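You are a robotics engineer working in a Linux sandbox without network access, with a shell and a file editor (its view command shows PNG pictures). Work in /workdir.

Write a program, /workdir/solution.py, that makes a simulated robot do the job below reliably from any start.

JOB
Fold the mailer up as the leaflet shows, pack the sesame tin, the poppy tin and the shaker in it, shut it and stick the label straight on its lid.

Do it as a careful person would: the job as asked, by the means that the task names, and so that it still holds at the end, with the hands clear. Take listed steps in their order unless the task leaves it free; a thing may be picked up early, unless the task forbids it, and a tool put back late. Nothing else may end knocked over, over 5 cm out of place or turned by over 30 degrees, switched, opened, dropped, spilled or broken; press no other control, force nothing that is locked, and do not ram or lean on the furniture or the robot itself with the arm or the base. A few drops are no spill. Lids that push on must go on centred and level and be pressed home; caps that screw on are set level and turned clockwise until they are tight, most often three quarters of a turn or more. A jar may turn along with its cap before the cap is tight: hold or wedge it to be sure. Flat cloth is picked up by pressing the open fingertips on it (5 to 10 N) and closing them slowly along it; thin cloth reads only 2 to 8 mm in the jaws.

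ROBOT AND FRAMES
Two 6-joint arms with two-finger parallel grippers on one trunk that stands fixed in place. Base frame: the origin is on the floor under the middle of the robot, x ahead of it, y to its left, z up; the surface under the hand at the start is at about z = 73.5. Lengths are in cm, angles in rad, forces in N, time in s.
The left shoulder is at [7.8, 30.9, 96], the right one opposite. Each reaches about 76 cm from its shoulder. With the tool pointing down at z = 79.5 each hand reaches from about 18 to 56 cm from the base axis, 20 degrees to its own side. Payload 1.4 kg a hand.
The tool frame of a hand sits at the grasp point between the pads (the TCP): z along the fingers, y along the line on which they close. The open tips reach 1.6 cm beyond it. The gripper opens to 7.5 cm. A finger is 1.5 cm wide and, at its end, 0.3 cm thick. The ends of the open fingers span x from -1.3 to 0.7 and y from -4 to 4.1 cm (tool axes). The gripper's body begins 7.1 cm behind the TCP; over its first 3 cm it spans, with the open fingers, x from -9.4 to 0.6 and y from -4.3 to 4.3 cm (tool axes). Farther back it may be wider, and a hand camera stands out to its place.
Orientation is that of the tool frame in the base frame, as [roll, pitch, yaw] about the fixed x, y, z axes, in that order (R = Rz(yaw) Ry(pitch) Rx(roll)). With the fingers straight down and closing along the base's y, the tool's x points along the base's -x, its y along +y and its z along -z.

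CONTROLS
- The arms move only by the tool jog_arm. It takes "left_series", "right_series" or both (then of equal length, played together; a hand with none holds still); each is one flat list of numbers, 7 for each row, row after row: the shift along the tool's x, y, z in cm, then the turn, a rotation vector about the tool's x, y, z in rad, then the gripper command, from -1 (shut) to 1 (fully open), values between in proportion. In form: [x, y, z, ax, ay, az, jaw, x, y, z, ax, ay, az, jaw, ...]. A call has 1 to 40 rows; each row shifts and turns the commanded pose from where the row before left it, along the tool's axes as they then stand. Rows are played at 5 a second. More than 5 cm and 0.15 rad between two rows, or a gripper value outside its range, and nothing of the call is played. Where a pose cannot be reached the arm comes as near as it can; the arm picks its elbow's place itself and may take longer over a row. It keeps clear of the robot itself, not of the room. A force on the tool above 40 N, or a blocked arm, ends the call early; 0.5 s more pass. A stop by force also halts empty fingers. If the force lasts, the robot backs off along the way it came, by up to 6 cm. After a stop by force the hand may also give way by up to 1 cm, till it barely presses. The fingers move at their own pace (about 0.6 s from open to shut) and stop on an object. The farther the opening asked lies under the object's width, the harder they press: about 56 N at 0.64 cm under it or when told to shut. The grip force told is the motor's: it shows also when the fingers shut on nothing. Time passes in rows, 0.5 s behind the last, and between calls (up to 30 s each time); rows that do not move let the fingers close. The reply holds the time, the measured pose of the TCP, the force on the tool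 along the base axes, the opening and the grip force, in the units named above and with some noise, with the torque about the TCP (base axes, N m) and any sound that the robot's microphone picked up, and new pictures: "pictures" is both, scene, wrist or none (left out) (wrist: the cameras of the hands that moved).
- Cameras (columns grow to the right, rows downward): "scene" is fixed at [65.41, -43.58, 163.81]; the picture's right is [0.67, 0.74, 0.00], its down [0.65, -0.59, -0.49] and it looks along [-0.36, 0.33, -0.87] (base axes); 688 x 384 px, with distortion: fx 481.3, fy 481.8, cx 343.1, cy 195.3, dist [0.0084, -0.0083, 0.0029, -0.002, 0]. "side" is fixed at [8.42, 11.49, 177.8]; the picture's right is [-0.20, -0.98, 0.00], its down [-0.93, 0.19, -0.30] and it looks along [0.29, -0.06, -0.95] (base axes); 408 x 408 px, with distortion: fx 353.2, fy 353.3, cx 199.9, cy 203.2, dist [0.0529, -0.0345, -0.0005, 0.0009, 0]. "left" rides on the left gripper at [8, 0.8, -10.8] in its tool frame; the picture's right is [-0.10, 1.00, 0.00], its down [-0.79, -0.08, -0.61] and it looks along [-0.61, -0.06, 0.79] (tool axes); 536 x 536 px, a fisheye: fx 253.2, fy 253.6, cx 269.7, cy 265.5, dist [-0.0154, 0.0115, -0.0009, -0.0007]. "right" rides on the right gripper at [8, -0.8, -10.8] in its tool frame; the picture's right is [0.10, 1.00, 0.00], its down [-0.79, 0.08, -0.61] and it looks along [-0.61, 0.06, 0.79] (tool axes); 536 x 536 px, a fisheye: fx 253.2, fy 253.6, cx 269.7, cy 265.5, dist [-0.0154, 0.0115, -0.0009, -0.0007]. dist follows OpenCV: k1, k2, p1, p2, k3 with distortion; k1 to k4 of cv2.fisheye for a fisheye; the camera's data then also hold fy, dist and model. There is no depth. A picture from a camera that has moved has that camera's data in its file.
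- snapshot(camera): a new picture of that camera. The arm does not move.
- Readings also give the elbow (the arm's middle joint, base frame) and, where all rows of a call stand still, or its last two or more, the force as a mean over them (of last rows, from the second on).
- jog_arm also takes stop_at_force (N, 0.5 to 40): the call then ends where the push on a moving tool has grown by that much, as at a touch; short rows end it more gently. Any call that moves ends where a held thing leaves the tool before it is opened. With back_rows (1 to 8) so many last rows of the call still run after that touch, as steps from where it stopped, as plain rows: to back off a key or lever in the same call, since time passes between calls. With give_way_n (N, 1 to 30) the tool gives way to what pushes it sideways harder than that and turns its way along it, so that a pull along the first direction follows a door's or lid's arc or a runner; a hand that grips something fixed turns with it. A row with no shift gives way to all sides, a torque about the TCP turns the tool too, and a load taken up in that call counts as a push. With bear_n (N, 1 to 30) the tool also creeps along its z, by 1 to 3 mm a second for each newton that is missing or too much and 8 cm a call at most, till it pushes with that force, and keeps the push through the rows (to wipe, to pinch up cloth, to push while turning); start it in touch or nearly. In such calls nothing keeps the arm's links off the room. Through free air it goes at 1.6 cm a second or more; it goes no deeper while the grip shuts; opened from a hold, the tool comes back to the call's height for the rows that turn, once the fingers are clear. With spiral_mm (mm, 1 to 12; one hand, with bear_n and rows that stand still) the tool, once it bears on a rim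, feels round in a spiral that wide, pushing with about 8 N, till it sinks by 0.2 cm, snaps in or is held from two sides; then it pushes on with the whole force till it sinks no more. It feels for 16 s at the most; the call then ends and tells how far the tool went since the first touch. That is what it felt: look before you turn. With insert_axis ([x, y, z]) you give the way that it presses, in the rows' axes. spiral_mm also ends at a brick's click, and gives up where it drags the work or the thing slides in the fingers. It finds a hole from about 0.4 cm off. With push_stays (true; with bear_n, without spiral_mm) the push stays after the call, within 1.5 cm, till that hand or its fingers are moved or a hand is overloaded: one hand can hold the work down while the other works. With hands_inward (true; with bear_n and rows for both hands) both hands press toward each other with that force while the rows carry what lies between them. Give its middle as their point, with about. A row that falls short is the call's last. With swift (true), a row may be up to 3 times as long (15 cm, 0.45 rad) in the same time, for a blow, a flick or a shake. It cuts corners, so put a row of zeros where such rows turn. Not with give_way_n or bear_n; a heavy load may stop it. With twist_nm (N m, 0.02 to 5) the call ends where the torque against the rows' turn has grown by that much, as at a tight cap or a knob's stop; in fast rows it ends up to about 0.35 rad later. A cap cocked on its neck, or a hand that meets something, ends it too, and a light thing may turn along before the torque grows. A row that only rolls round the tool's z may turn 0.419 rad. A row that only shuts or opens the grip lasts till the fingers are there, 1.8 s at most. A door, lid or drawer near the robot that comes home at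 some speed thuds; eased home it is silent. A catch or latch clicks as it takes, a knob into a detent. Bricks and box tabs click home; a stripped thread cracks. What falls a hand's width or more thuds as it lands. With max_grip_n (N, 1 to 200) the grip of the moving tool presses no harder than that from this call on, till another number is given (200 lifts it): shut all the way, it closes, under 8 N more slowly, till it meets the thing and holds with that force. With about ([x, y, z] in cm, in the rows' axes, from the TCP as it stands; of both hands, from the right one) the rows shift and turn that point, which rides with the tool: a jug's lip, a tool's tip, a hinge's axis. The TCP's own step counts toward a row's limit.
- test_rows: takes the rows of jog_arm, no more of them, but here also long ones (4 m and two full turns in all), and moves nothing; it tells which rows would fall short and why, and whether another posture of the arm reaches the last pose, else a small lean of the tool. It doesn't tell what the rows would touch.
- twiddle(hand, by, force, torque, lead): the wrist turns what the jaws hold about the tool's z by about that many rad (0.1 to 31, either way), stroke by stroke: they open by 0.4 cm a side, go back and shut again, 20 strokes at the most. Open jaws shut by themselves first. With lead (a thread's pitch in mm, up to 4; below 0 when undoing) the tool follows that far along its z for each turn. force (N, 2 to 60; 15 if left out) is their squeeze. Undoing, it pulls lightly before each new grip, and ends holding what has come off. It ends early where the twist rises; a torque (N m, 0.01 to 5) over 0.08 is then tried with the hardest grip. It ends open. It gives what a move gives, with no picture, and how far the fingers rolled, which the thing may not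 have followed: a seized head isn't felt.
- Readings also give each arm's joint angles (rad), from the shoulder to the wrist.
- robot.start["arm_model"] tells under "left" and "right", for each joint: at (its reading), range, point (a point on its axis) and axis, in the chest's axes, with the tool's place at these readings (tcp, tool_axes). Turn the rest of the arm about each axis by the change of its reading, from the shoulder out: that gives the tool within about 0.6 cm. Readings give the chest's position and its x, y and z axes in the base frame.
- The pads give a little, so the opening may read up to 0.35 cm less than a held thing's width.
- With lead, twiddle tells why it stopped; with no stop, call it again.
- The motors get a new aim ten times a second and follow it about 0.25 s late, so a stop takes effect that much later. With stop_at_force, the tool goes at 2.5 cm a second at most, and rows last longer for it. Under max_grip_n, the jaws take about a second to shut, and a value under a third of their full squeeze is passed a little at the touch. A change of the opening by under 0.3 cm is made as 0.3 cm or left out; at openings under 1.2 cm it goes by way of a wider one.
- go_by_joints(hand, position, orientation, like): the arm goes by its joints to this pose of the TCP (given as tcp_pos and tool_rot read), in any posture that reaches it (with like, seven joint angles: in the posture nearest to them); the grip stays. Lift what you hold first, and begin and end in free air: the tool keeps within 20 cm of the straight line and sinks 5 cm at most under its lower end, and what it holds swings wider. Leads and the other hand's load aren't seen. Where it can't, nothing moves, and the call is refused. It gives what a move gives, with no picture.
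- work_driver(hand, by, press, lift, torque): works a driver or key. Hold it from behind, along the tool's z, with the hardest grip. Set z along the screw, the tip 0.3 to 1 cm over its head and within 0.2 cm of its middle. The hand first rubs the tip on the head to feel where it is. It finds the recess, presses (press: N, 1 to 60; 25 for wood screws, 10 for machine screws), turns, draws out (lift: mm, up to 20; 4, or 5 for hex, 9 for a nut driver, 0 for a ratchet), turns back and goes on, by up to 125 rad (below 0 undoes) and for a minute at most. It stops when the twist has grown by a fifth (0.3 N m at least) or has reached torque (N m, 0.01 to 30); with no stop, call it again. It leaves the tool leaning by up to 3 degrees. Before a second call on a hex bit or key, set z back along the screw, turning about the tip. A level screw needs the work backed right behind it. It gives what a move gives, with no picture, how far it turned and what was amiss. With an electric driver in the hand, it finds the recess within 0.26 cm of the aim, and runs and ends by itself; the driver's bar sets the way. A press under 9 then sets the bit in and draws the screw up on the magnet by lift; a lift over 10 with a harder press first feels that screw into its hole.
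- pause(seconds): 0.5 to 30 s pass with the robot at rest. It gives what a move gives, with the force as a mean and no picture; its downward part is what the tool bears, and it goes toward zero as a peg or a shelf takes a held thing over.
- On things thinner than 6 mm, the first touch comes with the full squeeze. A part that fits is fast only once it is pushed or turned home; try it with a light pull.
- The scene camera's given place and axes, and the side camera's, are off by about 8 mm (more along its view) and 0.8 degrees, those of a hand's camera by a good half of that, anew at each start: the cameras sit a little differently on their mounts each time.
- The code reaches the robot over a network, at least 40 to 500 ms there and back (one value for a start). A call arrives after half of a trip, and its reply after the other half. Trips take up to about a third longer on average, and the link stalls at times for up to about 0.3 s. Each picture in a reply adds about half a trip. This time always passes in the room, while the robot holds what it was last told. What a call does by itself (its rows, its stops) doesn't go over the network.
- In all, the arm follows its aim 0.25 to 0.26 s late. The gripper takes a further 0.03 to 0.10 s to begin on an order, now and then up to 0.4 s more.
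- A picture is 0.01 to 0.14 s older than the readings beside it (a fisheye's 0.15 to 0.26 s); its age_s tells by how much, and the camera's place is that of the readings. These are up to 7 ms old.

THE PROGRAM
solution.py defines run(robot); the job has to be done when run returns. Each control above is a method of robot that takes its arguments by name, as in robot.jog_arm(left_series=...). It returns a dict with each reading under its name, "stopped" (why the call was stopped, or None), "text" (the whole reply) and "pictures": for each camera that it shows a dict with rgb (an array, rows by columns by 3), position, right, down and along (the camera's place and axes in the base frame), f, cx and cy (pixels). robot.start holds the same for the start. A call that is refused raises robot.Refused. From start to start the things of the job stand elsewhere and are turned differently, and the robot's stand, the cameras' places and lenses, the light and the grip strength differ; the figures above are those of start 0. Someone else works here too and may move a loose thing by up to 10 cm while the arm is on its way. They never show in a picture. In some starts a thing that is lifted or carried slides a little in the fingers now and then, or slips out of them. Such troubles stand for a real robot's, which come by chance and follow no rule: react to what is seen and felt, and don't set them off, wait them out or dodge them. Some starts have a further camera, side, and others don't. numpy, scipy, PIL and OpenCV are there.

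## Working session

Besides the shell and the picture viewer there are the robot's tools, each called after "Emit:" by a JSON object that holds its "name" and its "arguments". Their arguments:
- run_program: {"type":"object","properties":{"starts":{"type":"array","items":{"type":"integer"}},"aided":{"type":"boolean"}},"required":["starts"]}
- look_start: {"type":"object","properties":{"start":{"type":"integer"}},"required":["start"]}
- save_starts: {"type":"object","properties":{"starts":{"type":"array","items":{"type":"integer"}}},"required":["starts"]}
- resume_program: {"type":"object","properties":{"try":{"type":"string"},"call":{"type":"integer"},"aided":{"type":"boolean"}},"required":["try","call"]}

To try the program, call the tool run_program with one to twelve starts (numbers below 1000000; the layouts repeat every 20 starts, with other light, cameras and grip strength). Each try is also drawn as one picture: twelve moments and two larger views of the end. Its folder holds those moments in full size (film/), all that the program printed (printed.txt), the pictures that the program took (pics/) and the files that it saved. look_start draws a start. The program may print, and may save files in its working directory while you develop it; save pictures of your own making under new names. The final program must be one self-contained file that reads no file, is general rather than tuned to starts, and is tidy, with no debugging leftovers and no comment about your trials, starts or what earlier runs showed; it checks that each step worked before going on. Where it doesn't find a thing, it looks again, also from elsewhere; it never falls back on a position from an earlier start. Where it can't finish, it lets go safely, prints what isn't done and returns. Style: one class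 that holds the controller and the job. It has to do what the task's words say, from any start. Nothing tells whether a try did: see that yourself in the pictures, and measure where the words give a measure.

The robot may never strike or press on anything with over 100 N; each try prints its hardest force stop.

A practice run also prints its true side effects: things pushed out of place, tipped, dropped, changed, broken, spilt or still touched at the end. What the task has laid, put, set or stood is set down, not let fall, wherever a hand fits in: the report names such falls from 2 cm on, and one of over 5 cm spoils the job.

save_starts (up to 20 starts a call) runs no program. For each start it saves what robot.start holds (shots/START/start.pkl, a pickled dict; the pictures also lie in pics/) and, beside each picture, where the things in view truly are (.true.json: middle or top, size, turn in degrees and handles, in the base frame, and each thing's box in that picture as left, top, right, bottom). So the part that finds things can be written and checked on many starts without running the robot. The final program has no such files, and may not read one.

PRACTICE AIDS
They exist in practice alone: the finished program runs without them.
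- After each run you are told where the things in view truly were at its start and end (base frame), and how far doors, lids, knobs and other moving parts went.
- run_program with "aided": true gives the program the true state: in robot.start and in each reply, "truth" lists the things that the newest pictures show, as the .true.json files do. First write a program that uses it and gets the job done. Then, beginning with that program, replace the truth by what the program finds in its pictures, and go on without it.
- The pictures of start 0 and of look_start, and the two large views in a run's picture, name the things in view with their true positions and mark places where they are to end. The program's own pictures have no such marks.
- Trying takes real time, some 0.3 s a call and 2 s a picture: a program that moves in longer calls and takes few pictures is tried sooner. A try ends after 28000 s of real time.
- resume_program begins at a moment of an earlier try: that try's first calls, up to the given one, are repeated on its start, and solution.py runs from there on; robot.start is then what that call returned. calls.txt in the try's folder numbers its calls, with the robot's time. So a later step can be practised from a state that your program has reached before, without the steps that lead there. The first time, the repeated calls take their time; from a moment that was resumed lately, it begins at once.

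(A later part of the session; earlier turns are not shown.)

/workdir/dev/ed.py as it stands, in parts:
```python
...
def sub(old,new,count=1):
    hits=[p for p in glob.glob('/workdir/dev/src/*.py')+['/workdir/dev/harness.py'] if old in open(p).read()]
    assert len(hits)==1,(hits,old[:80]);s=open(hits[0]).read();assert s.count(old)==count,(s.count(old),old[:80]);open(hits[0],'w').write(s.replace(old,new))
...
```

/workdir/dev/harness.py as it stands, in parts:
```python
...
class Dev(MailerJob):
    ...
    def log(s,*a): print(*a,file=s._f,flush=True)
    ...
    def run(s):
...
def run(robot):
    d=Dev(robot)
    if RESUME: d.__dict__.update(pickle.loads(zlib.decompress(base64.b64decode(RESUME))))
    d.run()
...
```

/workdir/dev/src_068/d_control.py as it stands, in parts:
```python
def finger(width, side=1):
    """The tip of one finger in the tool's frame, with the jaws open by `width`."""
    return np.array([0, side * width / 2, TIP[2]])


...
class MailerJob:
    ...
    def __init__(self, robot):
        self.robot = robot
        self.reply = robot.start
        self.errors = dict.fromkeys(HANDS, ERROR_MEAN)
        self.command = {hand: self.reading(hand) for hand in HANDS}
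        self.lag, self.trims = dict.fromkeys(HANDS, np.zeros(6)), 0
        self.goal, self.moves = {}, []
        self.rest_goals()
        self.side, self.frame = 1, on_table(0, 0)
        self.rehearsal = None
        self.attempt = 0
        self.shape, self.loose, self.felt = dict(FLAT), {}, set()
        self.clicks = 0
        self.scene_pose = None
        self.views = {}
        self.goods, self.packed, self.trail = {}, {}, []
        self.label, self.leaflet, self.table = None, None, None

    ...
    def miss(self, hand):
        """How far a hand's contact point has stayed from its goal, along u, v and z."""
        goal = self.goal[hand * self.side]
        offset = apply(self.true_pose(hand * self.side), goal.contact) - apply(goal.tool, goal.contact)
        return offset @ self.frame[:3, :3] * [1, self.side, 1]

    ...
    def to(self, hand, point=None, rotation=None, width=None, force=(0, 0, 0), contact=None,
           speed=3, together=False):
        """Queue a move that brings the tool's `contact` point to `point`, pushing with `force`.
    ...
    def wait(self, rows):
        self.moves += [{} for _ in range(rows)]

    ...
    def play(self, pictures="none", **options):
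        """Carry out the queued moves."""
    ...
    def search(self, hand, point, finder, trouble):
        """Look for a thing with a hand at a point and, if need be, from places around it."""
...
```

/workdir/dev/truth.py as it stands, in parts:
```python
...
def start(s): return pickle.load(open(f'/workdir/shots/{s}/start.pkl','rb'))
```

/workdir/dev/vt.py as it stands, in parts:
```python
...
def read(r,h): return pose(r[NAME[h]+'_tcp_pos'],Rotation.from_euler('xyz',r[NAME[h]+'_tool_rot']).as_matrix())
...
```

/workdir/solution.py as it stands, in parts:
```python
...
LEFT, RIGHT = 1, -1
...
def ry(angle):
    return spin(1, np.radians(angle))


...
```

```bash
cd /workdir/dev; sed -n 471,920p src/e_job.py
```

```text
        if onward:
            self.to(LEFT, (GRIP_HEIGHT + 2) * Z)
            onward(grip)

    def bring_to(self, spot, grip, height):
        self.frame = on_table(*spot, bearing(spot - shoulder(LEFT)[:2]) - bearing(-grip[:, 0]))
        self.to(LEFT, height * Z, grip, speed=2)
        self.to(LEFT, GRIP_HEIGHT * Z, speed=.7)

    def best_grip(self, name, pitches, onward=None):
        """The left hand's orientation that has most room at a container and onward, with its cost."""
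        spot, card = self.goods[name], cKDTree(rim_points(self.shape))
        options = []
        for pitch in pitches:
            for turn in (0, 20, -20, 40, -40) + (-60, -80, -100, -120) * int(spot[0] < 34):
                grip = aim(bearing(spot - shoulder(LEFT)[:2]) + turn, pitch)
                centres, radii = self.margins(self.rehearse(self.reach_for, spot, grip))[1][1]
                gaps = [(card.query(centres)[0] - radii).min()]
                gaps += [(np.linalg.norm(centres - [*place, TABLE + 2], axis=-1) - radii).min() - 2.8
                         for other, place in self.goods.items() if other != name]
                cost = self.crowding(self.rehearse(self.reach_for, spot, grip, onward))
                cost += np.sum(np.maximum(1.5 - np.array(gaps), 0) ** 2)
                options.append((cost + .005 * (abs(turn) + abs(pitch - 20)), grip))
        return min(options, key=lambda option: option[0])

    def pick_up(self, name, grip, height):
        """The left hand takes a container by its sides and lifts it."""
        diameter, spot = GOODS[name][0], self.goods[name]
        self.frame = on_table(*spot)
        self.to(LEFT, 12 * Z, grip, 7.5, contact=-.4 * X)
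        self.search(LEFT, 7 * Z, lambda views: self.find_goods(views, [name]), f"the {name} is gone")
        self.require(np.linalg.norm(self.goods[name] - spot) < 2.5, f"the {name} has moved")
        self.frame = on_table(*self.goods[name])
        self.to(LEFT, 6 * Z)
        self.to(LEFT, GRIP_HEIGHT * Z, speed=.8)
        self.jaws(LEFT, diameter - 1.5)
        self.play()
        self.require(abs(self.opening(LEFT) + .15 - diameter) < .5, f"the {name} was missed")
        self.trail = [self.goal[LEFT]]
        self.to(LEFT, height * Z, speed=1)
        self.check_held(name)

    def check_held(self, name):
        self.play()
        if not self.holds(self.opening(LEFT) > GOODS[name][0] - 1.2):
            self.trail = []
            raise RuntimeError(f"the {name} slipped out of the hand")

    def release(self, name, gap):
        self.check_held(name)
        if self.rehearsal is None:
            self.goods[name], self.trail = apply(self.goal[LEFT].tool, -.4 * X)[:2], []
        self.jaws(LEFT, GOODS[name][0] + gap)

    def set_aside(self, name, swept=None):
        """Stand a container on a free spot to the left, from where it can be packed."""
        start = self.goods[name]
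        swept = swept or cKDTree(rim_points(self.shape)[:, :2])
        others = np.array([place for other, place in self.goods.items() if other != name] + [(0, 0)])
        spots = plane((30, 57, 24, 55), 0, 1.5).reshape(-1, 3)
        rim = np.array([[4 * cos(angle), 4 * sin(angle), 0] for angle in range(0, 360, 45)])
        on_bare_table, spots = is_bare(self.table, spots[:, None] + rim).min(1) > .5, spots[:, :2]
        free = on_bare_table & (cKDTree(others).query(spots)[0] > 10) & (swept.query(spots)[0] > 5)
        self.require(free.any(), f"there is no free spot for the {name}")
        row = cKDTree([(x, 49.5) for x in (33, 43.5, 54)])
        spot = min(spots[free], key=lambda spot: row.query(spot)[0] + .2 * abs(spot[0] - start[0]))
        height = self.travel_height(name, spot)
        grip = self.best_grip(name, PITCHES, lambda grip: self.bring_to(spot, grip, height))[1]
        self.pick_up(name, grip, height)
        self.bring_to(spot, grip, height)
        self.release(name, 2)
        self.to(LEFT, 12 * Z)

    def travel_height(self, name, target):
        """A container is carried just above the table, or just above the others in its way."""
        way = cKDTree(np.linspace(self.goods[name], target, 20))
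        return GRIP_HEIGHT + max([1.5] + [GOODS[other][1] + 1 for other, place in self.goods.items()
                                          if other != name and way.query(place)[0] < 9])

    def clear_table(self):
        """While the blank is flat, stand the containers in a row where they are out of the way."""
        def effort(name):
            return self.best_grip(name, PITCHES)[0] - .05 * self.goods[name][1]

        names = [name for name, place in self.goods.items() if place[1] < 42]
        while names:
            name = names.pop(np.argmin([effort(name) for name in names]))
            self.repeat(f"set the {name} aside", self.set_aside, name)

    def pack(self, name):
        """Stand a container in the box, in its own place or the nearest one that is free."""
        diameter, _, usual = GOODS[name][:3]

        def misfit(v):
            gaps = [np.linalg.norm(place - [0, v]) - (diameter + GOODS[other][0]) / 2
                    for other, place in self.packed.items()]
            return abs(v - usual) - 50 * min([.3] + gaps)

        v = min(np.arange(-6, 6.1, .1), key=misfit)
        self.make_room((41, 6, 0), self.put_in, name, v)
        choose = partial(self.best_grip, name, (20,), lambda grip: self.bring_to_box(GRIP_HEIGHT + 2))
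        cost, grip = choose()
        if cost > 2:
            self.set_aside(name)
            self.look()
            grip = choose()[1]
        height = self.travel_height(name, apply(self.frame, [-4, 21, 0])[:2]) + .5
        self.pick_up(name, grip, height)
        self.put_in(name, v, height)

    def bring_to_box(self, height):
        self.set_place(self.place())
        self.to(LEFT, [-4, 21, height], ry(-10) @ aim(-80, 20), contact=-.4 * X)

    def put_in(self, name, v, height=5):
        self.bring_to_box(height)
        self.confirm(follow=True)
        self.check_held(name)
        self.keep_away(RIGHT, 29)
        self.to(LEFT, [-3, 18, CARRY_HEIGHT], ry(-16) @ aim(-85, 20))
        self.to(LEFT, [-1, v, CARRY_HEIGHT], ry(-16) @ aim(-90, 20))
        self.to(LEFT, [.1, v, 8])
        self.to(LEFT, [.1, v, 4.5], speed=2)
        self.to(LEFT, [.1, v, 3.2], speed=.7)
        self.release(name, .7)
        self.to(LEFT, [-.5, v, 9])
        self.to(LEFT, [-2, v, 11])
        self.to(LEFT, [-4, 20, 12], ry(-12) @ aim(-75, 20))

    def is_packed(self, name):
        """Whether a container stands in the box; if so, it no longer counts as on the table."""
        place = apply(np.linalg.inv(on_table(*self.place())), [*self.goods[name], TABLE])[:2]
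        if all(abs(place) < (DEPTH, WIDTH)):
            self.packed[name] = place
            del self.goods[name]
        return name in self.packed

    def pack_all(self):
        for name in GOODS:
            self.repeat(f"pack the {name}", self.pack, name, check=self.is_packed)

    # ------------------------------------------------------------ the lid

    def crease_wings(self):
        """Both hands pinch a wing and twist it forward, which puts no load on the lid's crease."""
        start = {side: self.shape["wing", side] for side in HANDS}

        def twist(share, radius=2.3, **options):
            for self.side in HANDS[::-1]:
                turn = rz(start[self.side] + share * (90 - start[self.side]))
                self.to(LEFT, np.array([DEPTH, WING, 11.5]) + radius * turn @ Y, turn @ aim(-90, 50),
                        contact=TIP, together=self.side == LEFT, **options)

        self.both([2, 21, 13], aim(-50, 35), 4, contact=TIP)
        twist(0, 8)
        self.confirm(follow=True)
        twist(0, speed=2)
        twist(0, width=0)
        self.wait(3)
        for share in np.linspace(0, 1, 7)[1:]:
            twist(share)
        self.wait(8)
        self.play()
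        held = min(self.opening(hand) for hand in HANDS) > .1
        twist(.75)
        twist(.5)
        twist(.5, width=4)
        self.wait(2)
        twist(.5, 8)
        self.play()
        self.feel([("wing", side) for side in HANDS], held, "a wing was missed")

    def sweep_wing(self, grip, height):
        """One finger swings a wing in, and the jaws squeeze it against the standing lid."""
        def go(point, width, **options):
            self.to(LEFT, LID_CREASE + ry(-self.shape["lid"]) @ point, grip, width,
                    contact=finger(width, -np.sign(grip[0, 1])), **options)

        def behind_wing(angle):
            return np.array([-.2, WING, height]) + rz(angle) @ [.6, 3.1 - .15 * self.attempt, 0]

        go(behind_wing(0) + 5.5 * Y, 0)
        go(behind_wing(0), 0, speed=2)
        for angle in (25, 50, 75, 100, 120):
            go(behind_wing(angle), 1.1 - behind_wing(angle)[0],
               force=-np.interp(angle, [30, 90], [0, 2.7]) * rz(angle) @ X, speed=1.2)
        go([-2.1, 7.2, height], 2.7, speed=1)
        go([-.25, 6.8, height], 0)
        self.wait(4)
        self.play()
        self.feel([("wing", self.side)], .3 < self.opening(LEFT) < 1, "a wing didn't fold")

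    def crease_lid(self):
        """Fold both wings and the tuck flap in, and bend the lid forward."""
        grip = aim(90, -48)
        self.hold_front(-2, 16)
        self.confirm(follow=True)
        self.to(LEFT, [-2, 23, 12], aim(0, 10), 0, contact=TIP)
        self.to(LEFT, [6, 20, 11], ry(-10) @ aim(90, -35))
        self.sweep_wing(grip, 5.4)
        self.to(LEFT, force=-10 * Z)
        self.jaws(RIGHT, 3)
        self.to(RIGHT, [-DEPTH, -5, 9])
        self.to(RIGHT, [-4, -20, 14], aim(90, 40), 0)
        self.confirm(follow=True, creases=["lid"])
        self.to(RIGHT, [7, -21, 15], aim(90, 50))
        self.side = RIGHT
        self.sweep_wing(aim(-90, 60), 7.3)
        self.side = LEFT
        self.wait(20)
        self.to(RIGHT, [4, -8.5, 13.5], width=5.5, contact=TIP)
        self.wait(2)
        self.to(RIGHT, [4, -13, 14])
        self.crease_flap()

        def bend(angle, spot=(-.25, 7, 5.36), **options):
            self.to(LEFT, LID_CREASE + ry(-angle) @ spot, ry(-angle) @ grip, contact=TIP, **options)

        for angle in np.linspace(0, 63, 5)[1:]:
            bend(angle, force=-(4 + angle / 15) * Z)
        self.wait(16)
        bend(50, force=-2 * Z)
        bend(32, force=-2 * Z)
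        bend(32, (-1.5, 8.5, 5.8), width=5)
        self.wait(2)
        bend(32, (-1.5, 14, 8))
        self.to(LEFT, [1, 19, 15], ry(-15) @ aim(70, -25))

    def crease_flap(self):
        """The right hand twists the tuck flap forward, then one finger pushes it on to the wings."""
        crease, grip = LID_CREASE + LID * Z - 2 * Y, aim(90, 45)
        self.to(RIGHT, [DEPTH, -13, 20], grip, 4)
        self.to(RIGHT, crease + 3 * Z)
        self.jaws(RIGHT, 0)
        self.play()
        self.require(self.opening(RIGHT) > .1, "the tuck flap was missed")
        for angle in (20, 45, 68):
            self.to(RIGHT, crease + 3 * ry(-angle) @ Z, ry(-angle) @ grip)
        self.wait(4)
        self.to(RIGHT, crease + ry(-58) @ [.2, 0, 3.2], width=3, contact=finger(3, -1))
        self.to(RIGHT, crease + ry(-55) @ [.2, 0, 4.3])
        for angle in (70, 85, 100, 118):
            self.to(RIGHT, crease + ry(-angle) @ [.2, 0, 4.3], width=4.5, contact=finger(4.5, -1),
                    force=-6 * ry(-angle) @ X, speed=.8)
        self.wait(10)
        for angle in (100, 70):
            self.to(RIGHT, crease + ry(-angle) @ [.8, 0, 4.3])
        self.to(RIGHT, crease + ry(-68) @ [0, -5, 9])
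        self.to(RIGHT, [-9, -16, 15], ry(-20) @ aim(90, 40), contact=TIP)

    def tuck_flap(self):
        """One finger pushes the flap in behind the front wall while the other keeps the lid down.

        The left hand stands behind the box, so that it can't slide away.
        """
        rest, flap, radius = self.shape["lid"], self.shape["flap"], 3.5
        half_shut = max(46, rest - 4)

        def on_flap(lid, flap, lean, width, push, up=0, **options):
            # What the push lacks of the moment that holds the lid, the finger adds by friction.
            moment = np.clip(.7 * (lid - rest), 0, 3 * push)
            drag = (moment - push * (radius + LID * cos(flap))) / (LID * sin(flap))
            point = LID_CREASE + LID * ry(-lid) @ Z + ry(-lid - flap) @ [CARD / 2, 0, radius] + up * Z
            self.to(RIGHT, point, ry(-lean) @ aim(90, 28), width, contact=finger(width),
                    force=ry(-lid - flap) @ [-push, 0, drag], **options)

        self.to(LEFT, [8, 17, 13], aim(-60, 35), 0, contact=TIP, together=True)
        self.to(LEFT, [9, 8, 12], ry(12) @ aim(-90, 37))
        on_flap(rest, flap, 20, 4.3, 0, 4, together=True)
        self.confirm()
        on_flap(rest, flap, 20, 4.3, 0, 1)
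        on_flap(half_shut, 72, 20, 4.3, 1.5, speed=.7)
        self.to(LEFT, [8.5, -1, 8])
        self.to(LEFT, [8, -1, 4.5])
        self.to(LEFT, [6.3, -1, 4.2], speed=.6)
        self.play()
        for angle, lean, width, push in ((85, 24, 4.2, 3.5), (100, 28, 4.1, 5.3), (116, 32, 3.8, 7.5)):
            on_flap(half_shut, angle, lean, width, push, speed=.4)
            self.to(LEFT, force=(1.2 - .9 * push) * X, together=True)
            self.play()
        on_flap(60, 116, 32, 3.8, 7.5, speed=.4)
        on_flap(73, 116, 32, 4, 7.5, speed=.4)
        self.play()
        self.require(self.miss(RIGHT)[0] < 2.2, "the finger slid off the tuck flap")

    def shut(self):
        """Tuck the flap in with one finger of the right hand and press the lid home with the other."""
        def on_lid(lid, lean, width, push, speed=.45):
            self.to(RIGHT, LID_CREASE + ry(-lid) @ [CARD / 2, 0, 7.2], ry(-lean) @ aim(90, 28), width,
                    force=-push * Z, contact=finger(width, -1), speed=speed)

        tucked = self.shape["lid"] > 66
        self.to(RIGHT, [-5, -14, 19], ry(-20) @ aim(70, 28), 6.5, contact=finger(6.5))
        if tucked:
            on_lid(50, 16, 5.5, 0, speed=3)
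            self.confirm()
        else:
            self.tuck_flap()
        on_lid(73, 16, 5.5, 3)
        self.to(LEFT, together=True)
        self.play()
        on_lid(78, 14, 6.5, 3)
        on_lid(90, 14, 6.5, 12)
        self.wait(12)
        if not tucked:
            self.to(LEFT, [8.5, 0, 6])
            self.to(LEFT, [8, 12, 12], aim(-90, 37))
        self.to(RIGHT)
        self.to(RIGHT, [-7, 0, 12])
        self.to(RIGHT, [-7, -3, 20])
        self.to(RIGHT, [-4, -18, 19], ry(-10) @ aim(70, 28))

    # ------------------------------------------------------------ the label

    def take_label(self, grip):
        """Scoop up the end of the label that overhangs the feeder, pinch it and peel it off."""
        before, lower = self.label, -np.sign(grip[2, 1])
        self.frame = on_table(*before) @ pose(FEEDER[1, 2] * Z)
        self.to(RIGHT, [-7, 0, 6], grip, 4, contact=finger(4, lower))
        self.search(RIGHT, [-7, 0, 6], self.find_feeder, "the label isn't on its feeder")
        self.require(np.linalg.norm((self.label - before) * [1, 1, .15]) < 3, "the feeder has moved")
        self.frame = on_table(*self.label) @ pose(FEEDER[1, 2] * Z)
        self.to(RIGHT, [-6.5, 0, -1.2])
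        self.to(RIGHT, [-4, 0, -1.2], speed=.6)
        self.to(RIGHT, [-3, 0, .5], speed=.4)
        self.to(RIGHT, [-3, 0, .6], width=2, contact=finger(2, lower))
        self.to(RIGHT, [-3, 0, .8], width=0, contact=TIP)
        self.wait(4)
        self.to(RIGHT, [-2.6, 0, 3], speed=.5)
        self.to(RIGHT, [-.5, 0, 6], speed=.5)
        self.to(RIGHT, [-.5, 0, 9], speed=.7)
        self.photograph()
        if self.rehearsal is None:
            self.require(not self.find_feeder([self.views[RIGHT]]), "the label stayed on its feeder")

    def lay_label(self, grip):
        """Lay the label down from its far end, hold it there, let go and press it on all over."""
        def hold_at(slope, up=0, **options):
            self.to(RIGHT, [5.1, LABEL_V, 5.85 + up] - 7.8 * ry(slope) @ X, grip, 0, contact=TIP, **options)

        def dab(u, v):
            self.to(LEFT, [u, LABEL_V + v, 7.3], aim(-100, 45), 0, contact=TIP)
            self.to(LEFT, [u, LABEL_V + v, 6], speed=.7)
            self.to(LEFT, force=-7 * Z)
            self.wait(2)

        def lift(u, v):
            self.to(LEFT)
            self.to(LEFT, [u, LABEL_V + v, 7.3])

        self.set_place(self.place())
        hold_at(51, 3)
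        self.to(LEFT, [9, 7, 18], aim(-115, 45), 0, contact=TIP, together=True)
        self.confirm(follow=True)
        self.to(LEFT, [4, 12, 11], aim(-100, 45))
        hold_at(51, .6, speed=.6)
        hold_at(51, -.2, speed=.2)
        self.wait(2)
        for slope in (40, 30, 20, 12):
            hold_at(slope, speed=.4)
        dab(3.6, 0)
        lift(3.6, 0)
        dab(1.8, .7)
        self.to(RIGHT, [5.1, LABEL_V, 5.85] - 7.8 * ry(12) @ X, width=1.5,
                contact=finger(1.5, -np.sign(grip[2, 1])))
        self.wait(4)
        self.to(RIGHT, [-7, LABEL_V, 7.2], speed=.4)
        self.to(RIGHT, [-10, -14, 13], aim(0, 20))
        lift(1.8, .7)
        for u in (0, -1.9, -3.7, 1.9, 3.7):
            for v in (-1.8, 1.8):
                dab(u, v)
                lift(u, v)
        self.to(LEFT, [2, 8, 13])

    def label_is_on(self):
        """Whether the label is seen lying flat on the lid."""
        found = [find_label(self.views[hand], around(self.place(), 14), WALL) for hand in HANDS]
        found = [label for label in found if label]
        if found:
            skew = (min(found)[3] - self.shape["yaw"] + 90) % 180 - 90
            self.require(abs(skew) < 10, f"the label has stuck {abs(skew):.0f} degrees askew")
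        return bool(found)

    def stick_label(self):
        """Choose the grip that has most room both at the feeder and over the lid, and use it."""
        options = []
        for heading in (90, -90):
            for pitch in (0, -10, -20):
                lay = ry(-45) @ aim(heading, pitch)
                cost = self.best_place(self.rehearse(self.lay_label, lay), (44, 6, 30))[0]
                for take in (lay, ry(15) @ lay, ry(20) @ lay):
                    options.append((cost + self.crowding(self.rehearse(self.take_label, take)), take, lay))
        _, take, lay = min(options, key=lambda option: option[0])
        self.make_room((44, 6, 30), self.lay_label, lay)
        self.take_label(take)
        self.lay_label(lay)

    # ------------------------------------------------------------ the job

    def steps(self):
        """The job as a list of (what is to be done, the call that does it)."""
        def fold(what, *details):
            return what, partial(self.fold, what, *details)

        def repeat(what, action, check=None):
            return what, partial(self.repeat, what, action, check=check)

        def pair(panel, usual, least):
            return {(panel, side): (usual, least) for side in HANDS}

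        lift = {side: (f"lift the {NAME[side]} side flap", self.lift_side_flap, (40, 8, 0),
                       {("outer", side): (20, 12)}, side) for side in HANDS}
        return [
            repeat("find the things", self.survey),
            ("clear the table", self.clear_table),
            *[fold(f"fold the {NAME[side]} back ear", self.fold_back_ear, (33, 3, 0),
                   {("back ear", side): (90, 70)}, side) for side in HANDS],
            fold("raise the walls", self.raise_walls, (33, 3, 0),
                 {"back": (44, 25), "front": (54, 30), "tilt": (0, ANY), "lid": (0, ANY)}),
            fold("crease the front wall", self.crease_front, (34, 3, -12),
                 {"front": (88, FELT), **pair("front ear", -20, ANY)}),
            fold("fold the front ears", self.fold_front_ears, (40, 8, 0), pair("front ear", 98, FELT)),
            *[fold(*lift[side]) for side in HANDS],
            *[fold(f"roll the {NAME[side]} side wall", self.roll_side_wall, (42, 8, 0),
                   {("outer", side): (90, FELT), ("top", side): (84, FELT), ("inner", side): (96, FELT),
                    "back": (89, FELT), "front": (89, FELT)}, side, lift[side]) for side in HANDS],
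            ("pack the tins and the shaker", self.pack_all),
            fold("crease the wings", self.crease_wings, (41, 6, 0), pair("wing", 44, FELT)),
            fold("crease the lid", self.crease_lid, (41, 6, 0),
                 {"lid": (33, 17), "flap": (62, 20), **pair("wing", 102, FELT)}),
            fold("shut the lid", self.shut, (41, 6, 0), {"lid": (90, 82), "flap": (88, 70)}),
            repeat("stick the label on", self.stick_label, self.label_is_on),
        ]

    def run(self):
        steps = self.steps()
        try:
            while steps:
                steps[0][1]()
                steps.pop(0)
        except RuntimeError as trouble:
            self.let_go()
            print(f"Stopped: {trouble}. Not done: {', '.join(what for what, _ in steps)}.")


def run(robot):
    MailerJob(robot).run()
```

```bash
cd /workdir/dev; ./sh.py 068:71,63,43,60 5-5 | sed 's/ [ps][a-z]*=([^)]*)//g' | cut -c1-260; cat mk.sh; cat ed.py
```

```text
#### 068_start71
== 5 crease the front wall call 60 t 273 552 | P[34 6 -12]
61 confirm | S299 .75 [.1 -.1 -.2]
62 act M=(34.2,6.2,-11,0) | S461 .96 [.2 0 -.2] | P[34.4 6.2 -11.2]
63 confirm BW=43 | S343 .82 [.2 .1 -.2]
64 confirm re[0 .5 .3]w0.2 FW=82 M=(34.4,6.6,-11,3) | S266 .67 [.3 .1 .2]
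65 confirm re[-.7 -.1 -.7]w0.2 FW=139 LFE=-5 M=(35.4,6.2,-10,0) RFE=-5 | S330 .83 [.1 .1 -.1]
66 crease_front le[1.2 -.1 0]w0.0 re[.5 -.1 -.5]w0.2 M=(36.4,5.8,-12,0)
67 crease_front le[1 1.4 -1.5]w0.0 FW=85 LFE=-1 M=(40.1,4.6,-29,0) RFE=-1
68 crease_front le[-.5 1.7 -1.7]w0.0
69 crease_front FW=81
FAIL crease the front wall the front wall wasn't pressed down
70 let_go
71 act | S466 .97 [.1 .1 .1] FW=79~1/81 LFE=-1~2/-1 RFE=-2~1/-1 | P[40.3 4.6 -28.9]
72 confirm | S319 .83 [.2 .1 .3]
73 confirm rw0.2 M=(40.2,4.6,-29,3) | S273 .7 [.6 -.3 .2]
74 confirm re[-.6 -.3 -.8]w0.2 FW=138 LFE=-5 M=(41.4,3.4,-29,0) RFE=-5 | S325 .87 [.1 .2 .4]
75 crease_front le[1.4 .2 -.2]w0.0 re[.6 -.1 -.6]w0.2 M=(42.3,2.8,-31,1)
76 crease_front le[1.9 0 -.2]w0.0 FW=144 LFE=-16 M=(42.8,2.4,-31,0) RFE=-16
77 crease_front le[1.5 0 .3]w0.0 FW=150 LFE=-33 RFE=-33
78 crease_front FW=88 LFE=-14 RFE=-14
79 act | S426 .94 [.1 0 .3] LFE=-15~2/-14 RFE=-14~1/-14
#### 068_start63
== 5 crease the front wall call 54 t 235 475 | P[34 3 -12]
55 confirm | S310 .71 [.1 .2 -.3]
56 act M=(34.8,2.5,-8,0) | S472 .93 [.1 .3 0] | P[34.9 2.8 -8]
57 confirm BW=43 FW=55 | S298 .75 [.1 .3 .1]
58 confirm rw0.2 FW=81 M=(36,2.8,-7,4) | S280 .68 [.5 .3 .9]
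59 confirm re[-.3 -.4 -1.3]w0.2 BW=39 FW=138 LFE=-4 M=(38.3,2.2,-5,0) RFE=-4 | S307 .91 [.1 .4 -.3]
60 crease_front le[.9 -.1 -.1]w0.0 re[.6 -.3 -1]w0.2 M=(39.2,1.9,-6,0)
61 crease_front le[.2 1.6 -2.4]w0.0 FW=99 LFE=1 M=(42.7,1.2,-17,0) RFE=0
62 crease_front le[.4 1.5 -1.7]w0.0 FW=106
63 crease_front FW=80
FAIL crease the front wall the front wall wasn't pressed down
64 let_go
65 act | S461 .84 [.1 .2 -.2] FW=134~14/80? LFE=-3~7/1 RFE=-10~7/0 | P[34 3 -12]
66 confirm | S312 .66 [0 .2 -.2]
67 hold_front rw0.2 BW=41 FW=90 M=(43.9,1.1,-16,0)
68 act M=(35.2,2.6,-11,0) | S450 .8 [.1 .3 -.7] | P[35.3 2.9 -11.7]
69 confirm FW=80 | S302 .67 [.1 .3 -.6]
70 confirm | S276 .73 [.1 .3 -.6]
FAIL crease the front wall the front wall was missed
71 let_go M=(34.8,2.7,-11,0)
72 act | S472 .9 [.1 .3 -.5] FW=70~1/80? LFE=-8~3/1 RFE=-1~1/0 | P[34.9 3 -11.5]
73 confirm FW=72 | S291 .72 [.2 .3 -.4]
74 confirm rw0.2 FW=82 M=(35.8,2.6,-10,4) | S258 .67 [.4 .2 .2]
75 confirm re[-.3 -.7 -1.3]w0.2 FW=138 LFE=-4 M=(38.2,1.4,-10,0) RFE=-4 | S313 .89 [.1 .3 .1]
76 crease_front le[.8 0 -.1]w0.0 re[.6 -.5 -1.2]w0.2 M=(38.9,1.1,-11,0)
77 crease_front le[1.4 .1 -.2]w0.0 FW=144 LFE=-16 M=(40.1,1,-11,0) RFE=-16
78 crease_front le[1.1 .1 .3]w0.0 FW=150 LFE=-32 RFE=-32
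79 crease_front FW=88 LFE=-12 M=(40.3,.9,-11,0) RFE=-12
80 act | S495 .92 [.1 .3 -.8] LFE=-12~2/-12 RFE=-10~2/-12
#### 068_start43
== 5 crease the front wall call 50 t 230 473 | P[34 3 -12]
51 confirm | S307 .71 [.1 .2 -.2]
52 act M=(34.5,2.5,-5,0) | S483 .93 [.2 .4 .1] | P[34.7 2.9 -4.9]
53 confirm BW=44 | S316 .75 [.3 .4 .1]
54 confirm rw0.2 FW=83 M=(35.4,3,-3,3) | S291 .7 [.5 .4 .2]
55 confirm re[-.6 -.4 -1.1]w0.2 BW=36 FW=138 LFE=-5 M=(37.2,2.6,-1,0) RFE=-5 | S256 .72 [.2 .5 -.4]
56 crease_front le[1 -.1 -.1]w0.0 re[.4 -.3 -.9]w0.2 M=(38.1,2.4,-3,0)
57 crease_front le[2.2 -.4 0]w0.0 BW=39 FW=143 LFE=-14 M=(39.8,2.1,-1,0) RFE=-14
58 crease_front le[2 -.4 .4]w0.0 FW=151 LFE=-34 RFE=-34
59 crease_front FW=88 LFE=-15 M=(39.9,2.2,-2,0) RFE=-15
60 act | S490 .92 [.2 .4 .2] LFE=-14~1/-15 RFE=-17~2/-15
#### 068_start60
== 5 crease the front wall call 53 t 240 479 | P[34 3 -12]
54 confirm | S326 .93 [0 .1 -.4]
55 act M=(34.8,2.8,-11,0) | S411 .98 [.1 .1 .5] | P[34.9 2.9 -10.5]
56 confirm BW=43 | S353 .92 [0 .2 .6]
57 confirm re[.5 .6 .8]w0.2 FW=81 M=(35.4,3.5,-10,4) | S318 .79 [.3 .1 -.5]
58 confirm re[-.5 -.1 0]w0.2 FW=139 LFE=-5 M=(35.6,3.4,-10,0) RFE=-5 | S268 .95 [.1 .2 .4]
59 crease_front le[.5 -.2 -.1]w0.0 rw0.2 M=(36.3,3.2,-10,0)
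60 crease_front le[.9 -.3 -.1]w0.0 FW=145 LFE=-18 M=(36.7,3.1,-11,0) RFE=-18
61 crease_front le[.6 -.4 .3]w0.0 FW=152 LFE=-41 RFE=-41
62 crease_front FW=89 LFE=-18 RFE=-18
63 act | S447 .97 [.1 .1 .3] LFE=-15~1/-18 RFE=-17~2/-18
#!/bin/bash
# mk.sh [until] [run call] : build the practice solution.py;  mk.sh final : the plain one
cd /workdir/dev; cat src/*.py > ../solution.py; [ "$1" = final ] && exit
cat harness.py >> ../solution.py; echo "UNTIL=${1:-99}" >> ../solution.py
[ -n "$2" ] && python3 -c "
import pickle,base64,glob,zlib
print('RESUME=',base64.b64encode(zlib.compress(pickle.load(open(glob.glob('../runs/$2*/mem.pkl')[0],'rb'))[$3])))" >> ../solution.py
python3 -m py_compile ../solution.py
import glob
def sub(old,new,count=1):
    hits=[p for p in glob.glob('/workdir/dev/src/*.py')+['/workdir/dev/harness.py'] if old in open(p).read()]
    assert len(hits)==1,(hits,old[:80]);s=open(hits[0]).read();assert s.count(old)==count,(s.count(old),old[:80]);open(hits[0],'w').write(s.replace(old,new))
def redef(name,new):
    """replace a function or method"""
    import re
    for p in glob.glob('/workdir/dev/src/*.py'):
        s=open(p).read();m=re.search(r'^( *)def '+name+r'\(',s,re.M)
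        if m:
            e=re.search(r'\n\n+ {0,%d}\S'%len(m[1]),s[m.start():]);end=m.start()+e.start() if e else len(s.rstrip())
            open(p,'w').write(s[:m.start()]+new.strip('\n')+s[end:] if new.strip() else s[:m.start()]+s[end:].lstrip('\n'));return
    raise KeyError(name)
```

```bash
cd /workdir/dev; ls; cat harness*.py 2>/dev/null | head -150
```

```text
A.npy
ba.py
c1.py
cal.pkl
cam.py
col.py
col2.py
dry.py
dry2.out
dry2.py
e1.py
e10.py
e11.py
e12.py
e13.py
e14.py
e15.py
e16.py
e17.py
e18.py
e19.py
e2.py
e20.py
e21.py
e22.py
e23.py
e24.py
e3.py
e4.py
e5.py
e6.py
e7.py
e8.py
e9.py
ed.py
errs.pkl
f1.py
f2.py
f3.py
fc.pkl
fitflat.py
flat.pkl
flat2.pkl
fr.py
fr2.py
gshape.py
harness.py
kc.py
kin.py
kp.py
lay.py
lay2.py
lib0.py
lib1.py
lv.py
mk.sh
mont.py
p.py
pf.py
prim.py
pv.py
pv2.py
rect.py
rs.py
sh.py
show.sh
src
src_062
src_063b
src_064
src_066
src_068
t1.py
t10.py
t11.py
t12.py
t13.py
t14.py
t15.py
t16.py
t17.py
t18.py
t19.py
t2.py
t20.py
t21.py
t22.py
t23.py
t24.py
t3.py
t4.py
t5.py
t6.py
t7.py
t8.py
t9.py
tab.py
tips.pkl
top.py
truth.py
v.png
v1.py
v2.png
v2.py
v3.py
v_left.png
v_right.png
v_scene.png
v_side.png
vt.py


# ======== practice harness ========
import pickle,time,traceback,base64,zlib
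np.set_printoptions(precision=1,suppress=True,linewidth=220)
TN={'front':'front wall','back':'back wall','lid':'lid','flap':'tuck flap',**{(k,s):NAME[s]+' '+n for s in HANDS for k,n in(('front ear',)*2,('back ear',)*2,('outer','outer wall'),('top','wall top'),('inner','inner wall'),('wing','lid wing'))}}
SH={k:''.join(w[0] for w in n.split()).upper() for k,n in TN.items()}
class Dev(MailerJob):
    def __init__(s,robot):
        super().__init__(robot);s.n=0;s.k=0;s.tr={};s._f=open('log.txt','w');s._keep=[];s._calls=[];s._mem={};s._t=time.time()
        s.note(robot.start)
    def log(s,*a): print(*a,file=s._f,flush=True)
    def note(s,r):
        A={}
        for t in r.get('truth') or []:
            if t['name']=='mailer': A['M']=(*t['centre'][:2],(t['yaw']+270)%360-180,t['tilt'])
            elif 'now' in t: A[''.join(w[0] for w in t['name'].split()[1:]).upper()]=int(round(t['now']))
            elif 'centre' in t: A[t['name'].replace(' ','')[:6]]=(*t['centre'],*([t['yaw']+90] if 'label' in t['name'] else []),t['tilt'])
        o=[f'{k}={v}'.replace(' ','').replace('.0,',',').replace('.0)',')') for k,v in sorted(A.items()) if np.max(abs(np.subtract(s.tr.get('_'+k,0),v)))>(1.5 if np.isscalar(v) else .15) and not s.tr.update({'_'+k:v})];s.tr.update(A);s.fresh=set(A);return o
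    def send(s,series,**k):
        super().send(series,**k);s.n+=1;r=s.reply
        tag=[f.name for f in traceback.extract_stack() if f.name not in('send','play','photograph')][-1]
        extra=[l.replace('out of reach, approached as far as the arm can','SHORT')[:110] for l in r['text'].split('\n') if l and not l.startswith(('left_','right_','chest','time','stops so')) and 'allow' not in l]
        o=[]
        if r['stopped']: extra+=[str(r[NAME[h]+'_wrist_force']) for h in series]
        for h in series:
            g=s.reached[h];I=np.linalg.inv(s.frame);p=apply(I@s.true_pose(h),g.contact);o+=[NAME[h][0],p,'e',p-apply(I@g.tool,g.contact),'w',round(r[NAME[h]+'_width'],1)]
        s._calls.append({h:(s.command[h],s.reading(h),s.lag[h],s.reached[h].force,r[NAME[h]+'_width']) for h in series})
        s.log(s.n,tag,*(['!!']+extra if extra else []),*o,*s.note(r))
    def photograph(s):
        super().photograph()
        if s.rehearsal is None: s._keep.append(dict(n=s.n,shape=dict(s.shape),tr=dict(s.tr),fresh=s.fresh,pose={k:v.pose for k,v in s.views.items()},cmd=dict(s.command),reply={**s.reply,'pictures':{k:{**p,'rgb':cv2.imencode('.jpg',p['rgb'],[1,97])[1]} for k,p in s.reply['pictures'].items()}}))
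    def measure(s,spread,guesses=({},)):
        f=super().measure(spread,guesses);s._keep[-1].update(fit=f.shape,spread=spread,guesses=guesses);p=np.array([f.shape[k] for k in PLACE])
        s.log('  SEE',f.points,round(f.share,2),p,*(['err',p-s.tr['M'][:3]] if 'M' in s.fresh else []),*[f"{SH.get(k,k)}={f.shape[k]:.0f}~{f.doubt[k]:.0f}/{s.tr.get(SH.get(k),'')}{'' if SH.get(k) in s.fresh else '?'}" for k in spread if spread[k]>5 or abs(f.shape[k]-s.shape[k])>5]);return f
    def best_place(s,script,usual):
        c,p=super().best_place(script,usual);s.log('  PLACE',p,round(c,1),np.minimum(9,s.margins(script,on_table(*p)@np.linalg.inv(script.frame))[0]));return c,p
    def survey(s):
        super().survey();s.log('  CAL',s.errors[1],s.errors[-1]);s.log('  FOUND',s.place(),*s.goods.values(),s.label,s.leaflet[:2,3],round(bearing(s.leaflet[:,0])),s.scene_pose is not None,'TRUE',*[s.tr.get(k,())[:n] for k,n in(('M',3),('sesame',2),('poppyt',2),('shaker',2),('label',4))])
    def find_feeder(s,views):
        r=super().find_feeder(views)
        if r and len(views)==1: s.log('  SEE label',s.label,s.tr.get('label'))
        return r
    def label_is_on(s):
        s.log('  SEE label',*[np.array(find_label(s.views[h],around(s.place(),14),WALL)) for h in HANDS],s.tr.get('label'));return super().label_is_on()
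    def guarded(s,what,action,*a):
        def act(*a):
            try: action(*a);s.play()
            except RuntimeError as e: s.log('  FAIL',what,e);raise
        return super().guarded(what,act,*a)
    def run(s):
        try:
            S=s.steps()
            while s.k<min(len(S),UNTIL):
                what,step=S[s.k];s._mem[s.n]=pickle.dumps({k:v for k,v in s.__dict__.items() if k[0]!='_' and k not in('robot','reply','views')})
                s.log('==',s.k,what,'call',s.n,'t',round(s.reply['time']),round(time.time()-s._t));step();s.k+=1
            s.log('== END',s.n,round(s.reply['time']),round(time.time()-s._t))
        except RuntimeError as e: s.log('== GAVE UP',e)
        except Exception: s.log('== CRASH',traceback.format_exc()[-1500:])
        finally: pickle.dump(s._calls,open('calls.pkl','wb'));pickle.dump(s._keep,open('keep.pkl','wb'));pickle.dump(s._mem,open('mem.pkl','wb'))
def run(robot):
    d=Dev(robot)
    if RESUME: d.__dict__.update(pickle.loads(zlib.decompress(base64.b64decode(RESUME))))
    d.run()
RESUME=None;UNTIL=99
```

```bash
cd /workdir/dev; ./sh.py 068:43,60 13-14 | sed 's/ [ps][a-z]*=([^)]*)//g' | cut -c1-220 | head -70; ./sh.py 068:70 15-15 | sed 's/ [ps][a-z]*=([^)]*)//g' | cut -c1-220 | head -20
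```

```text
#### 068_start43
== 13 crease the lid call 120 t 561 1186 | P[41 6 0]
121 confirm | S353 .75 [.1 .3 .1]
122 hold_front rw0.2 FW=91 M=(42.4,2.6,15,0)
123 act M=(41.6,6,1,0) | S431 .91 [.1 .4 -.2] | P[41.7 6.4 .8]
124 confirm | S324 .77 [.1 .3 -.1]
125 hold_front rw0.2 M=(42.4,6,2,0)
126 confirm rw0.2 | S285 .72 [0 .3 -.3]
127 sweep_wing le[.4 1.3 -.2]w0.5 LLW=172
128 confirm le[.2 1.1 -.3]w0.5 re[-.5 0 -.2]w0.0 M=(42.3,5.8,2,0) | S325 .9 [0 -.1 -1.2] L=2~0/1
129 sweep_wing re[.7 -1.4 -.2]w0.4 M=(42.8,5.5,5,0) RLW=172
130 crease_flap rw0.2 M=(42.7,5.6,4,0) RLW=101 TF=-2
131 act le[.2 1 -.5]w0.4 re[.5 -.1 1.7]w4.6 L=3 M=(43.1,5.5,6,0) TF=59
132 act lw0.4 BW=91 L=51 M=(42.9,4.6,5,0) TF=40
133 act LLW=104 M=(42.9,4.4,5,0)
134 act | S441 .98 [0 .4 -.3] L=37~0/51? TF=38~1/40?
== 14 shut the lid call 134 t 646 1415 | P[40 6 0]
135 act M=(41,5.8,4,0)
136 act | S446 .98 [.1 .4 0] | P[41.1 6.2 4]
137 confirm L=36 TF=32 | S300 .86 [.1 .2 -.2]
138 tuck_flap le[1.1 0 .1]w0.0 L=59 M=(42.4,6,5,0) TF=42
139 tuck_flap le[1 .1 .1]w0.0 L=64 M=(42.3,6,6,0) TF=48
140 tuck_flap le[1.1 .2 0]w0.0 re[-1.3 -.7 -.9]w4.0 L=69 TF=56
141 tuck_flap le[1.3 .2 0]w0.0 re[-2.2 -1.5 -2.2]w3.8 L=78 M=(42.6,5.6,10,0) TF=61
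142 tuck_flap re[-.8 -1.4 .7]w3.8 L=85 M=(43,5.9,10,0) TF=66
143 shut le[1.4 .2 .2]w0.0 re[-.1 -.6 -.6]w5.5 M=(42.7,5.9,9,0) TF=40
144 act L=53 M=(40.6,5.6,8,0)
145 act | S405 .95 [-.1 .4 -.6] L=52~0/53? TF=52~3/40? | P[40.5 6 7.4]
146 confirm TF=38 | S284 .82 [0 .2 -1.2]
147 tuck_flap le[1.3 -.1 .2]w0.0 L=64 M=(41.9,6,11,0)
148 tuck_flap le[.9 .1 .2]w0.0 re[.5 -.5 -.3]w4.3 L=70 M=(41.6,5.9,11,0) TF=41
149 tuck_flap le[-1 -.2 .2]w0.0 re[2.2 -.4 .7]w4.3 L=60 M=(39.7,5.6,10,0)
150 tuck_flap le[-3.8 .2 -.1]w0.0 re[2.7 -1 1]w4.0 L=53 M=(36.9,5.3,12,0)
151 tuck_flap re[4 .3 3.4]w4.0 L=58
FAIL shut the lid the finger slid off the tuck flap
152 let_go M=(36.2,5.6,12,0)
153 act | S342 .98 [0 .4 -.2] L=54~1/58? TF=44~4/40? | P[36.2 6 11.8]
154 confirm L=54 | S299 .84 [.1 .3 -1]
155 tuck_flap le[1.6 -.1 .4]w0.0 re[.2 -.5 -.3]w4.3 L=65 M=(38,6,14,0)
156 tuck_flap le[1.2 0 .4]w0.0 re[.3 -.6 -.4]w4.3 L=71 M=(37.7,5.9,15,0)
157 tuck_flap le[-.8 0 .3]w0.0 re[1.8 -.3 .7]w4.0 L=65 M=(35.6,5.5,15,0)
158 tuck_flap le[-3.9 .5 -.1]w0.0 re[2.8 -1 1.1]w3.7 L=53 M=(32.7,5,17,0)
159 tuck_flap re[4 -.3 3.1]w4.0 L=60
FAIL shut the lid the finger slid off the tuck flap
160 let_go M=(32,4.7,16,0)
161 act | S331 .97 [-.1 .4 -.3] L=54~1/60? TF=43~3/40? | P[40 6 0]
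162 act LLW=102 M=(40.8,6,3,0)
163 act | S484 .97 [.1 .4 -.7] | P[40.9 6.4 2.3]
164 confirm L=53 | S263 .81 [0 .1 -1.1]
165 tuck_flap le[1.5 0 2.1]w0.0 re[.6 -.4 -.1]w4.3 L=64 M=(42.8,6.1,4,0)
166 tuck_flap le[1.5 0 2.1]w0.0 re[.9 -.7 -.2]w4.3 L=69
167 tuck_flap le[1.4 0 2.1]w0.0 re[.8 -.7 -.2]w4.0 L=74
168 tuck_flap le[-2.3 -.9 2.1]w0.0 re[3 -1.3 .7]w3.7 L=54 M=(39.1,5.1,4,0)
169 tuck_flap re[4.5 -.8 3.3]w4.0 L=64
FAIL shut the lid the finger slid off the tuck flap
170 let_go M=(38,5,2,0)
171 act | S366 .96 [0 .4 -1.5] L=54~1/64? TF=44~4/40? | P[38 5.4 .5]
172 confirm L=54 | S261 .8 [0 .2 -1.6]
173 tuck_flap le[1.6 -.1 .5]w0.0 L=64 M=(39.7,5.1,2,0)
174 tuck_flap le[1.2 0 .5]w0.0 re[.5 -.7 -.2]w4.3 L=70 M=(39.4,5.1,3,0)
175 tuck_flap le[-1.1 -.2 .3]w0.0 re[2.1 -.7 .5]w4.2 L=64 M=(37.1,5,3,0)
176 tuck_flap le[-3.9 .1 .1]w0.0 re[2.6 -1.3 .4]w4.0 L=53 M=(34.3,5,3,0)
177 tuck_flap re[4 -.5 3]w3.9 L=60
FAIL shut the lid the finger slid off the tuck flap
178 let_go LLW=100 M=(33.5,5.1,3,0) RLW=99
179 act | S318 .95 [0 .4 -.7] L=54~1/60? TF=42~4/40?
== GAVE UP could not shut the lid
#### 068_start60
== 13 crease the lid call 122 t 564 1194 | P[41.2 7.7 -.3]
123 confirm | S312 .94 [-.1 .2 0]
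#### 068_start70
== 15 stick the label on call 143 t 668 1479 | P[44 6 30] | P[44 6 30] | P[44 6 30] | P[44 6 30] | P[44 6 30] | P[44 6 30] | P[44 6 30]
144 act M=(44.6,5.8,27,0)
145 act | S492 1.0 [-.1 .1 -.1] | P[44.5 5.9 26.9]
146 search | SEE label [35.5 -40.8 -14.7] (35.4, -40.6, 81.0, -15.0, 0)
147 take_label label=(37.6,-41.5,88.7,-2,61)
148 take_label label=(37.7,-41.4,88.7,-4,54)
149 confirm label=(50.6,-5.1,76.2,29,64) | S406 .99 [-.1 -.3 .2]
150 act le[.1 0 .5]w0.0 re[-.5 0 -.4]w0.0 label=(50.6,-5.1,76.2,28,64)
151 act le[0 -.2 .6]w0.0 rw1.5 M=(44.8,5.6,27,0) label=(50.6,-5.2,76.3,27,66)
152 act rw1.5 label=(50.7,-5.2,76.3,27,67)
153 act rw1.5 M=(44.9,5.4,27,0) label=(50.7,-5.3,76.3,27,69)
154 act rw1.5 label=(50.7,-5.3,76.3,27,70)
155 act | S445 .97 [0 .2 .1] | SEE label None None (50.7, -5.3, 76.3, 27.0, 70) | P[45 5.5 27.1] | P[45 5.5 27.1] | P[45 5.5 27.1] | P[45 5.5 27.1] | P[45 5.5 27.1] | P[45 5.5 27.1] | P[45 5.5 27.1]
156 search
157 search
158 search
FAIL stick the label on the label isn't on its feeder
159 let_go
160 act | S422 1.0 [-.1 .2 .1] | SEE label None None (50.7, -5.3, 76.3, 27.0, 70) | P[44.9 5.5 27.1] | P[44.9 5.5 27.1] | P[44.9 5.5 27.1] | P[44.9 5.5 27.1] | P[44.9 5.5 27.1] | P[44.9 5.5 27.1] | P[44.9 5.5 27.1]
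```

```bash
cd /workdir/dev; cat > mk.sh <<'E'
#!/bin/bash
# mk.sh [run:call:until ...] : build the practice solution.py (resume blobs chosen by robot time);  mk.sh final : the plain one
cd /workdir/dev; cat src/*.py > ../solution.py; [ "$1" = final ] && exit
cat harness.py >> ../solution.py
python3 - "$@" >> ../solution.py <<'P'
import pickle,base64,glob,zlib,sys,re
for a in sys.argv[1:]:
    if '=' in a: print(a);continue
    r,c,u=a.split(':');d=glob.glob(f'../runs/{r}*')[0]
    t=int(re.search(rf'call {c} t (\d+)',open(d+'/log.txt').read())[1])
    print(f'RESUME[{t}]=({u},',base64.b64encode(zlib.compress(pickle.load(open(d+'/mem.pkl','rb'))[int(c)])),')')
P
python3 -m py_compile ../solution.py
E
cat > p.py <<'E'
from ed import *
sub("""    if RESUME: d.__dict__.update(pickle.loads(zlib.decompress(base64.b64decode(RESUME))))
    d.run()
RESUME=None;UNTIL=99""","""    global UNTIL
    if RESUME and robot.start['time']>5:
        UNTIL,b=RESUME[min(RESUME,key=lambda t:abs(t-robot.start['time']))];d.__dict__.update(pickle.loads(zlib.decompress(base64.b64decode(b))))
    d.run()
RESUME={};UNTIL=99;FINE=()""")
sub("""    def photograph(s):
        super()""","""    def to(s,*a,together=False,**k):
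        if FINE and not together and s.moves and s.rehearsal is None and any(f.name in FINE for f in traceback.extract_stack()): s.play(pictures='both' if 'pics' in FINE else 'none')
        super().to(*a,together=together,**k)
    def photograph(s):
        super()""")
sub("""        for angle in (70, 85, 100, 118):
            self.to(RIGHT, crease + ry(-angle) @ [.2, 0, 4.3], width=4.5, contact=finger(4.5, -1),
                    force=-6 * ry(-angle) @ X, speed=.8)
        self.wait(10)
""","""        for angle in (70, 85, 100, 116, 116):
            self.to(RIGHT, crease + ry(-angle) @ [.2, 0, 4.3], width=4.5, contact=finger(4.5, -1),
                    force=-6 * self.stiffness * ry(-angle) @ X, speed=.8)
            self.play()
            self.stiffness = min(2, self.stiffness + max(0, self.miss(RIGHT) @ ry(-angle) @ X - .3) / 3)
        self.wait(6)
""")
sub("""        self.clicks = 0
        self.scene""","""        self.clicks, self.stiffness = 0, 1
        self.scene""")
E
python3 p.py; sed -n '/def miss/,/def angle/p' src/d_control.py >/dev/null; grep -n "^ATTEMPTS\|^FELT\|^ANY\|^STIFF\|^TIP\|^FLEX\|^STICT" src/*.py
```

```text
src/a_geometry.py:23:ATTEMPTS = 5
src/a_geometry.py:24:FELT, ANY = None, -90               # in place of the least angle that a crease has to show
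src/a_geometry.py:98:TIP = np.array([0, 0, 1.7])
src/a_geometry.py:104:STIFFNESS = np.array([80, 80, 80, 10, 10, 10.])       # N m per rad of the joint servos
src/a_geometry.py:105:FLEX = np.array([.1, 0, .03, .1, .12, .1])            # unread give, as a share of the servos'
src/a_geometry.py:106:STICTION = np.array([4, 11, 10, 8, 5, 4]) * 1e-3      # lag of a joint behind its command
```

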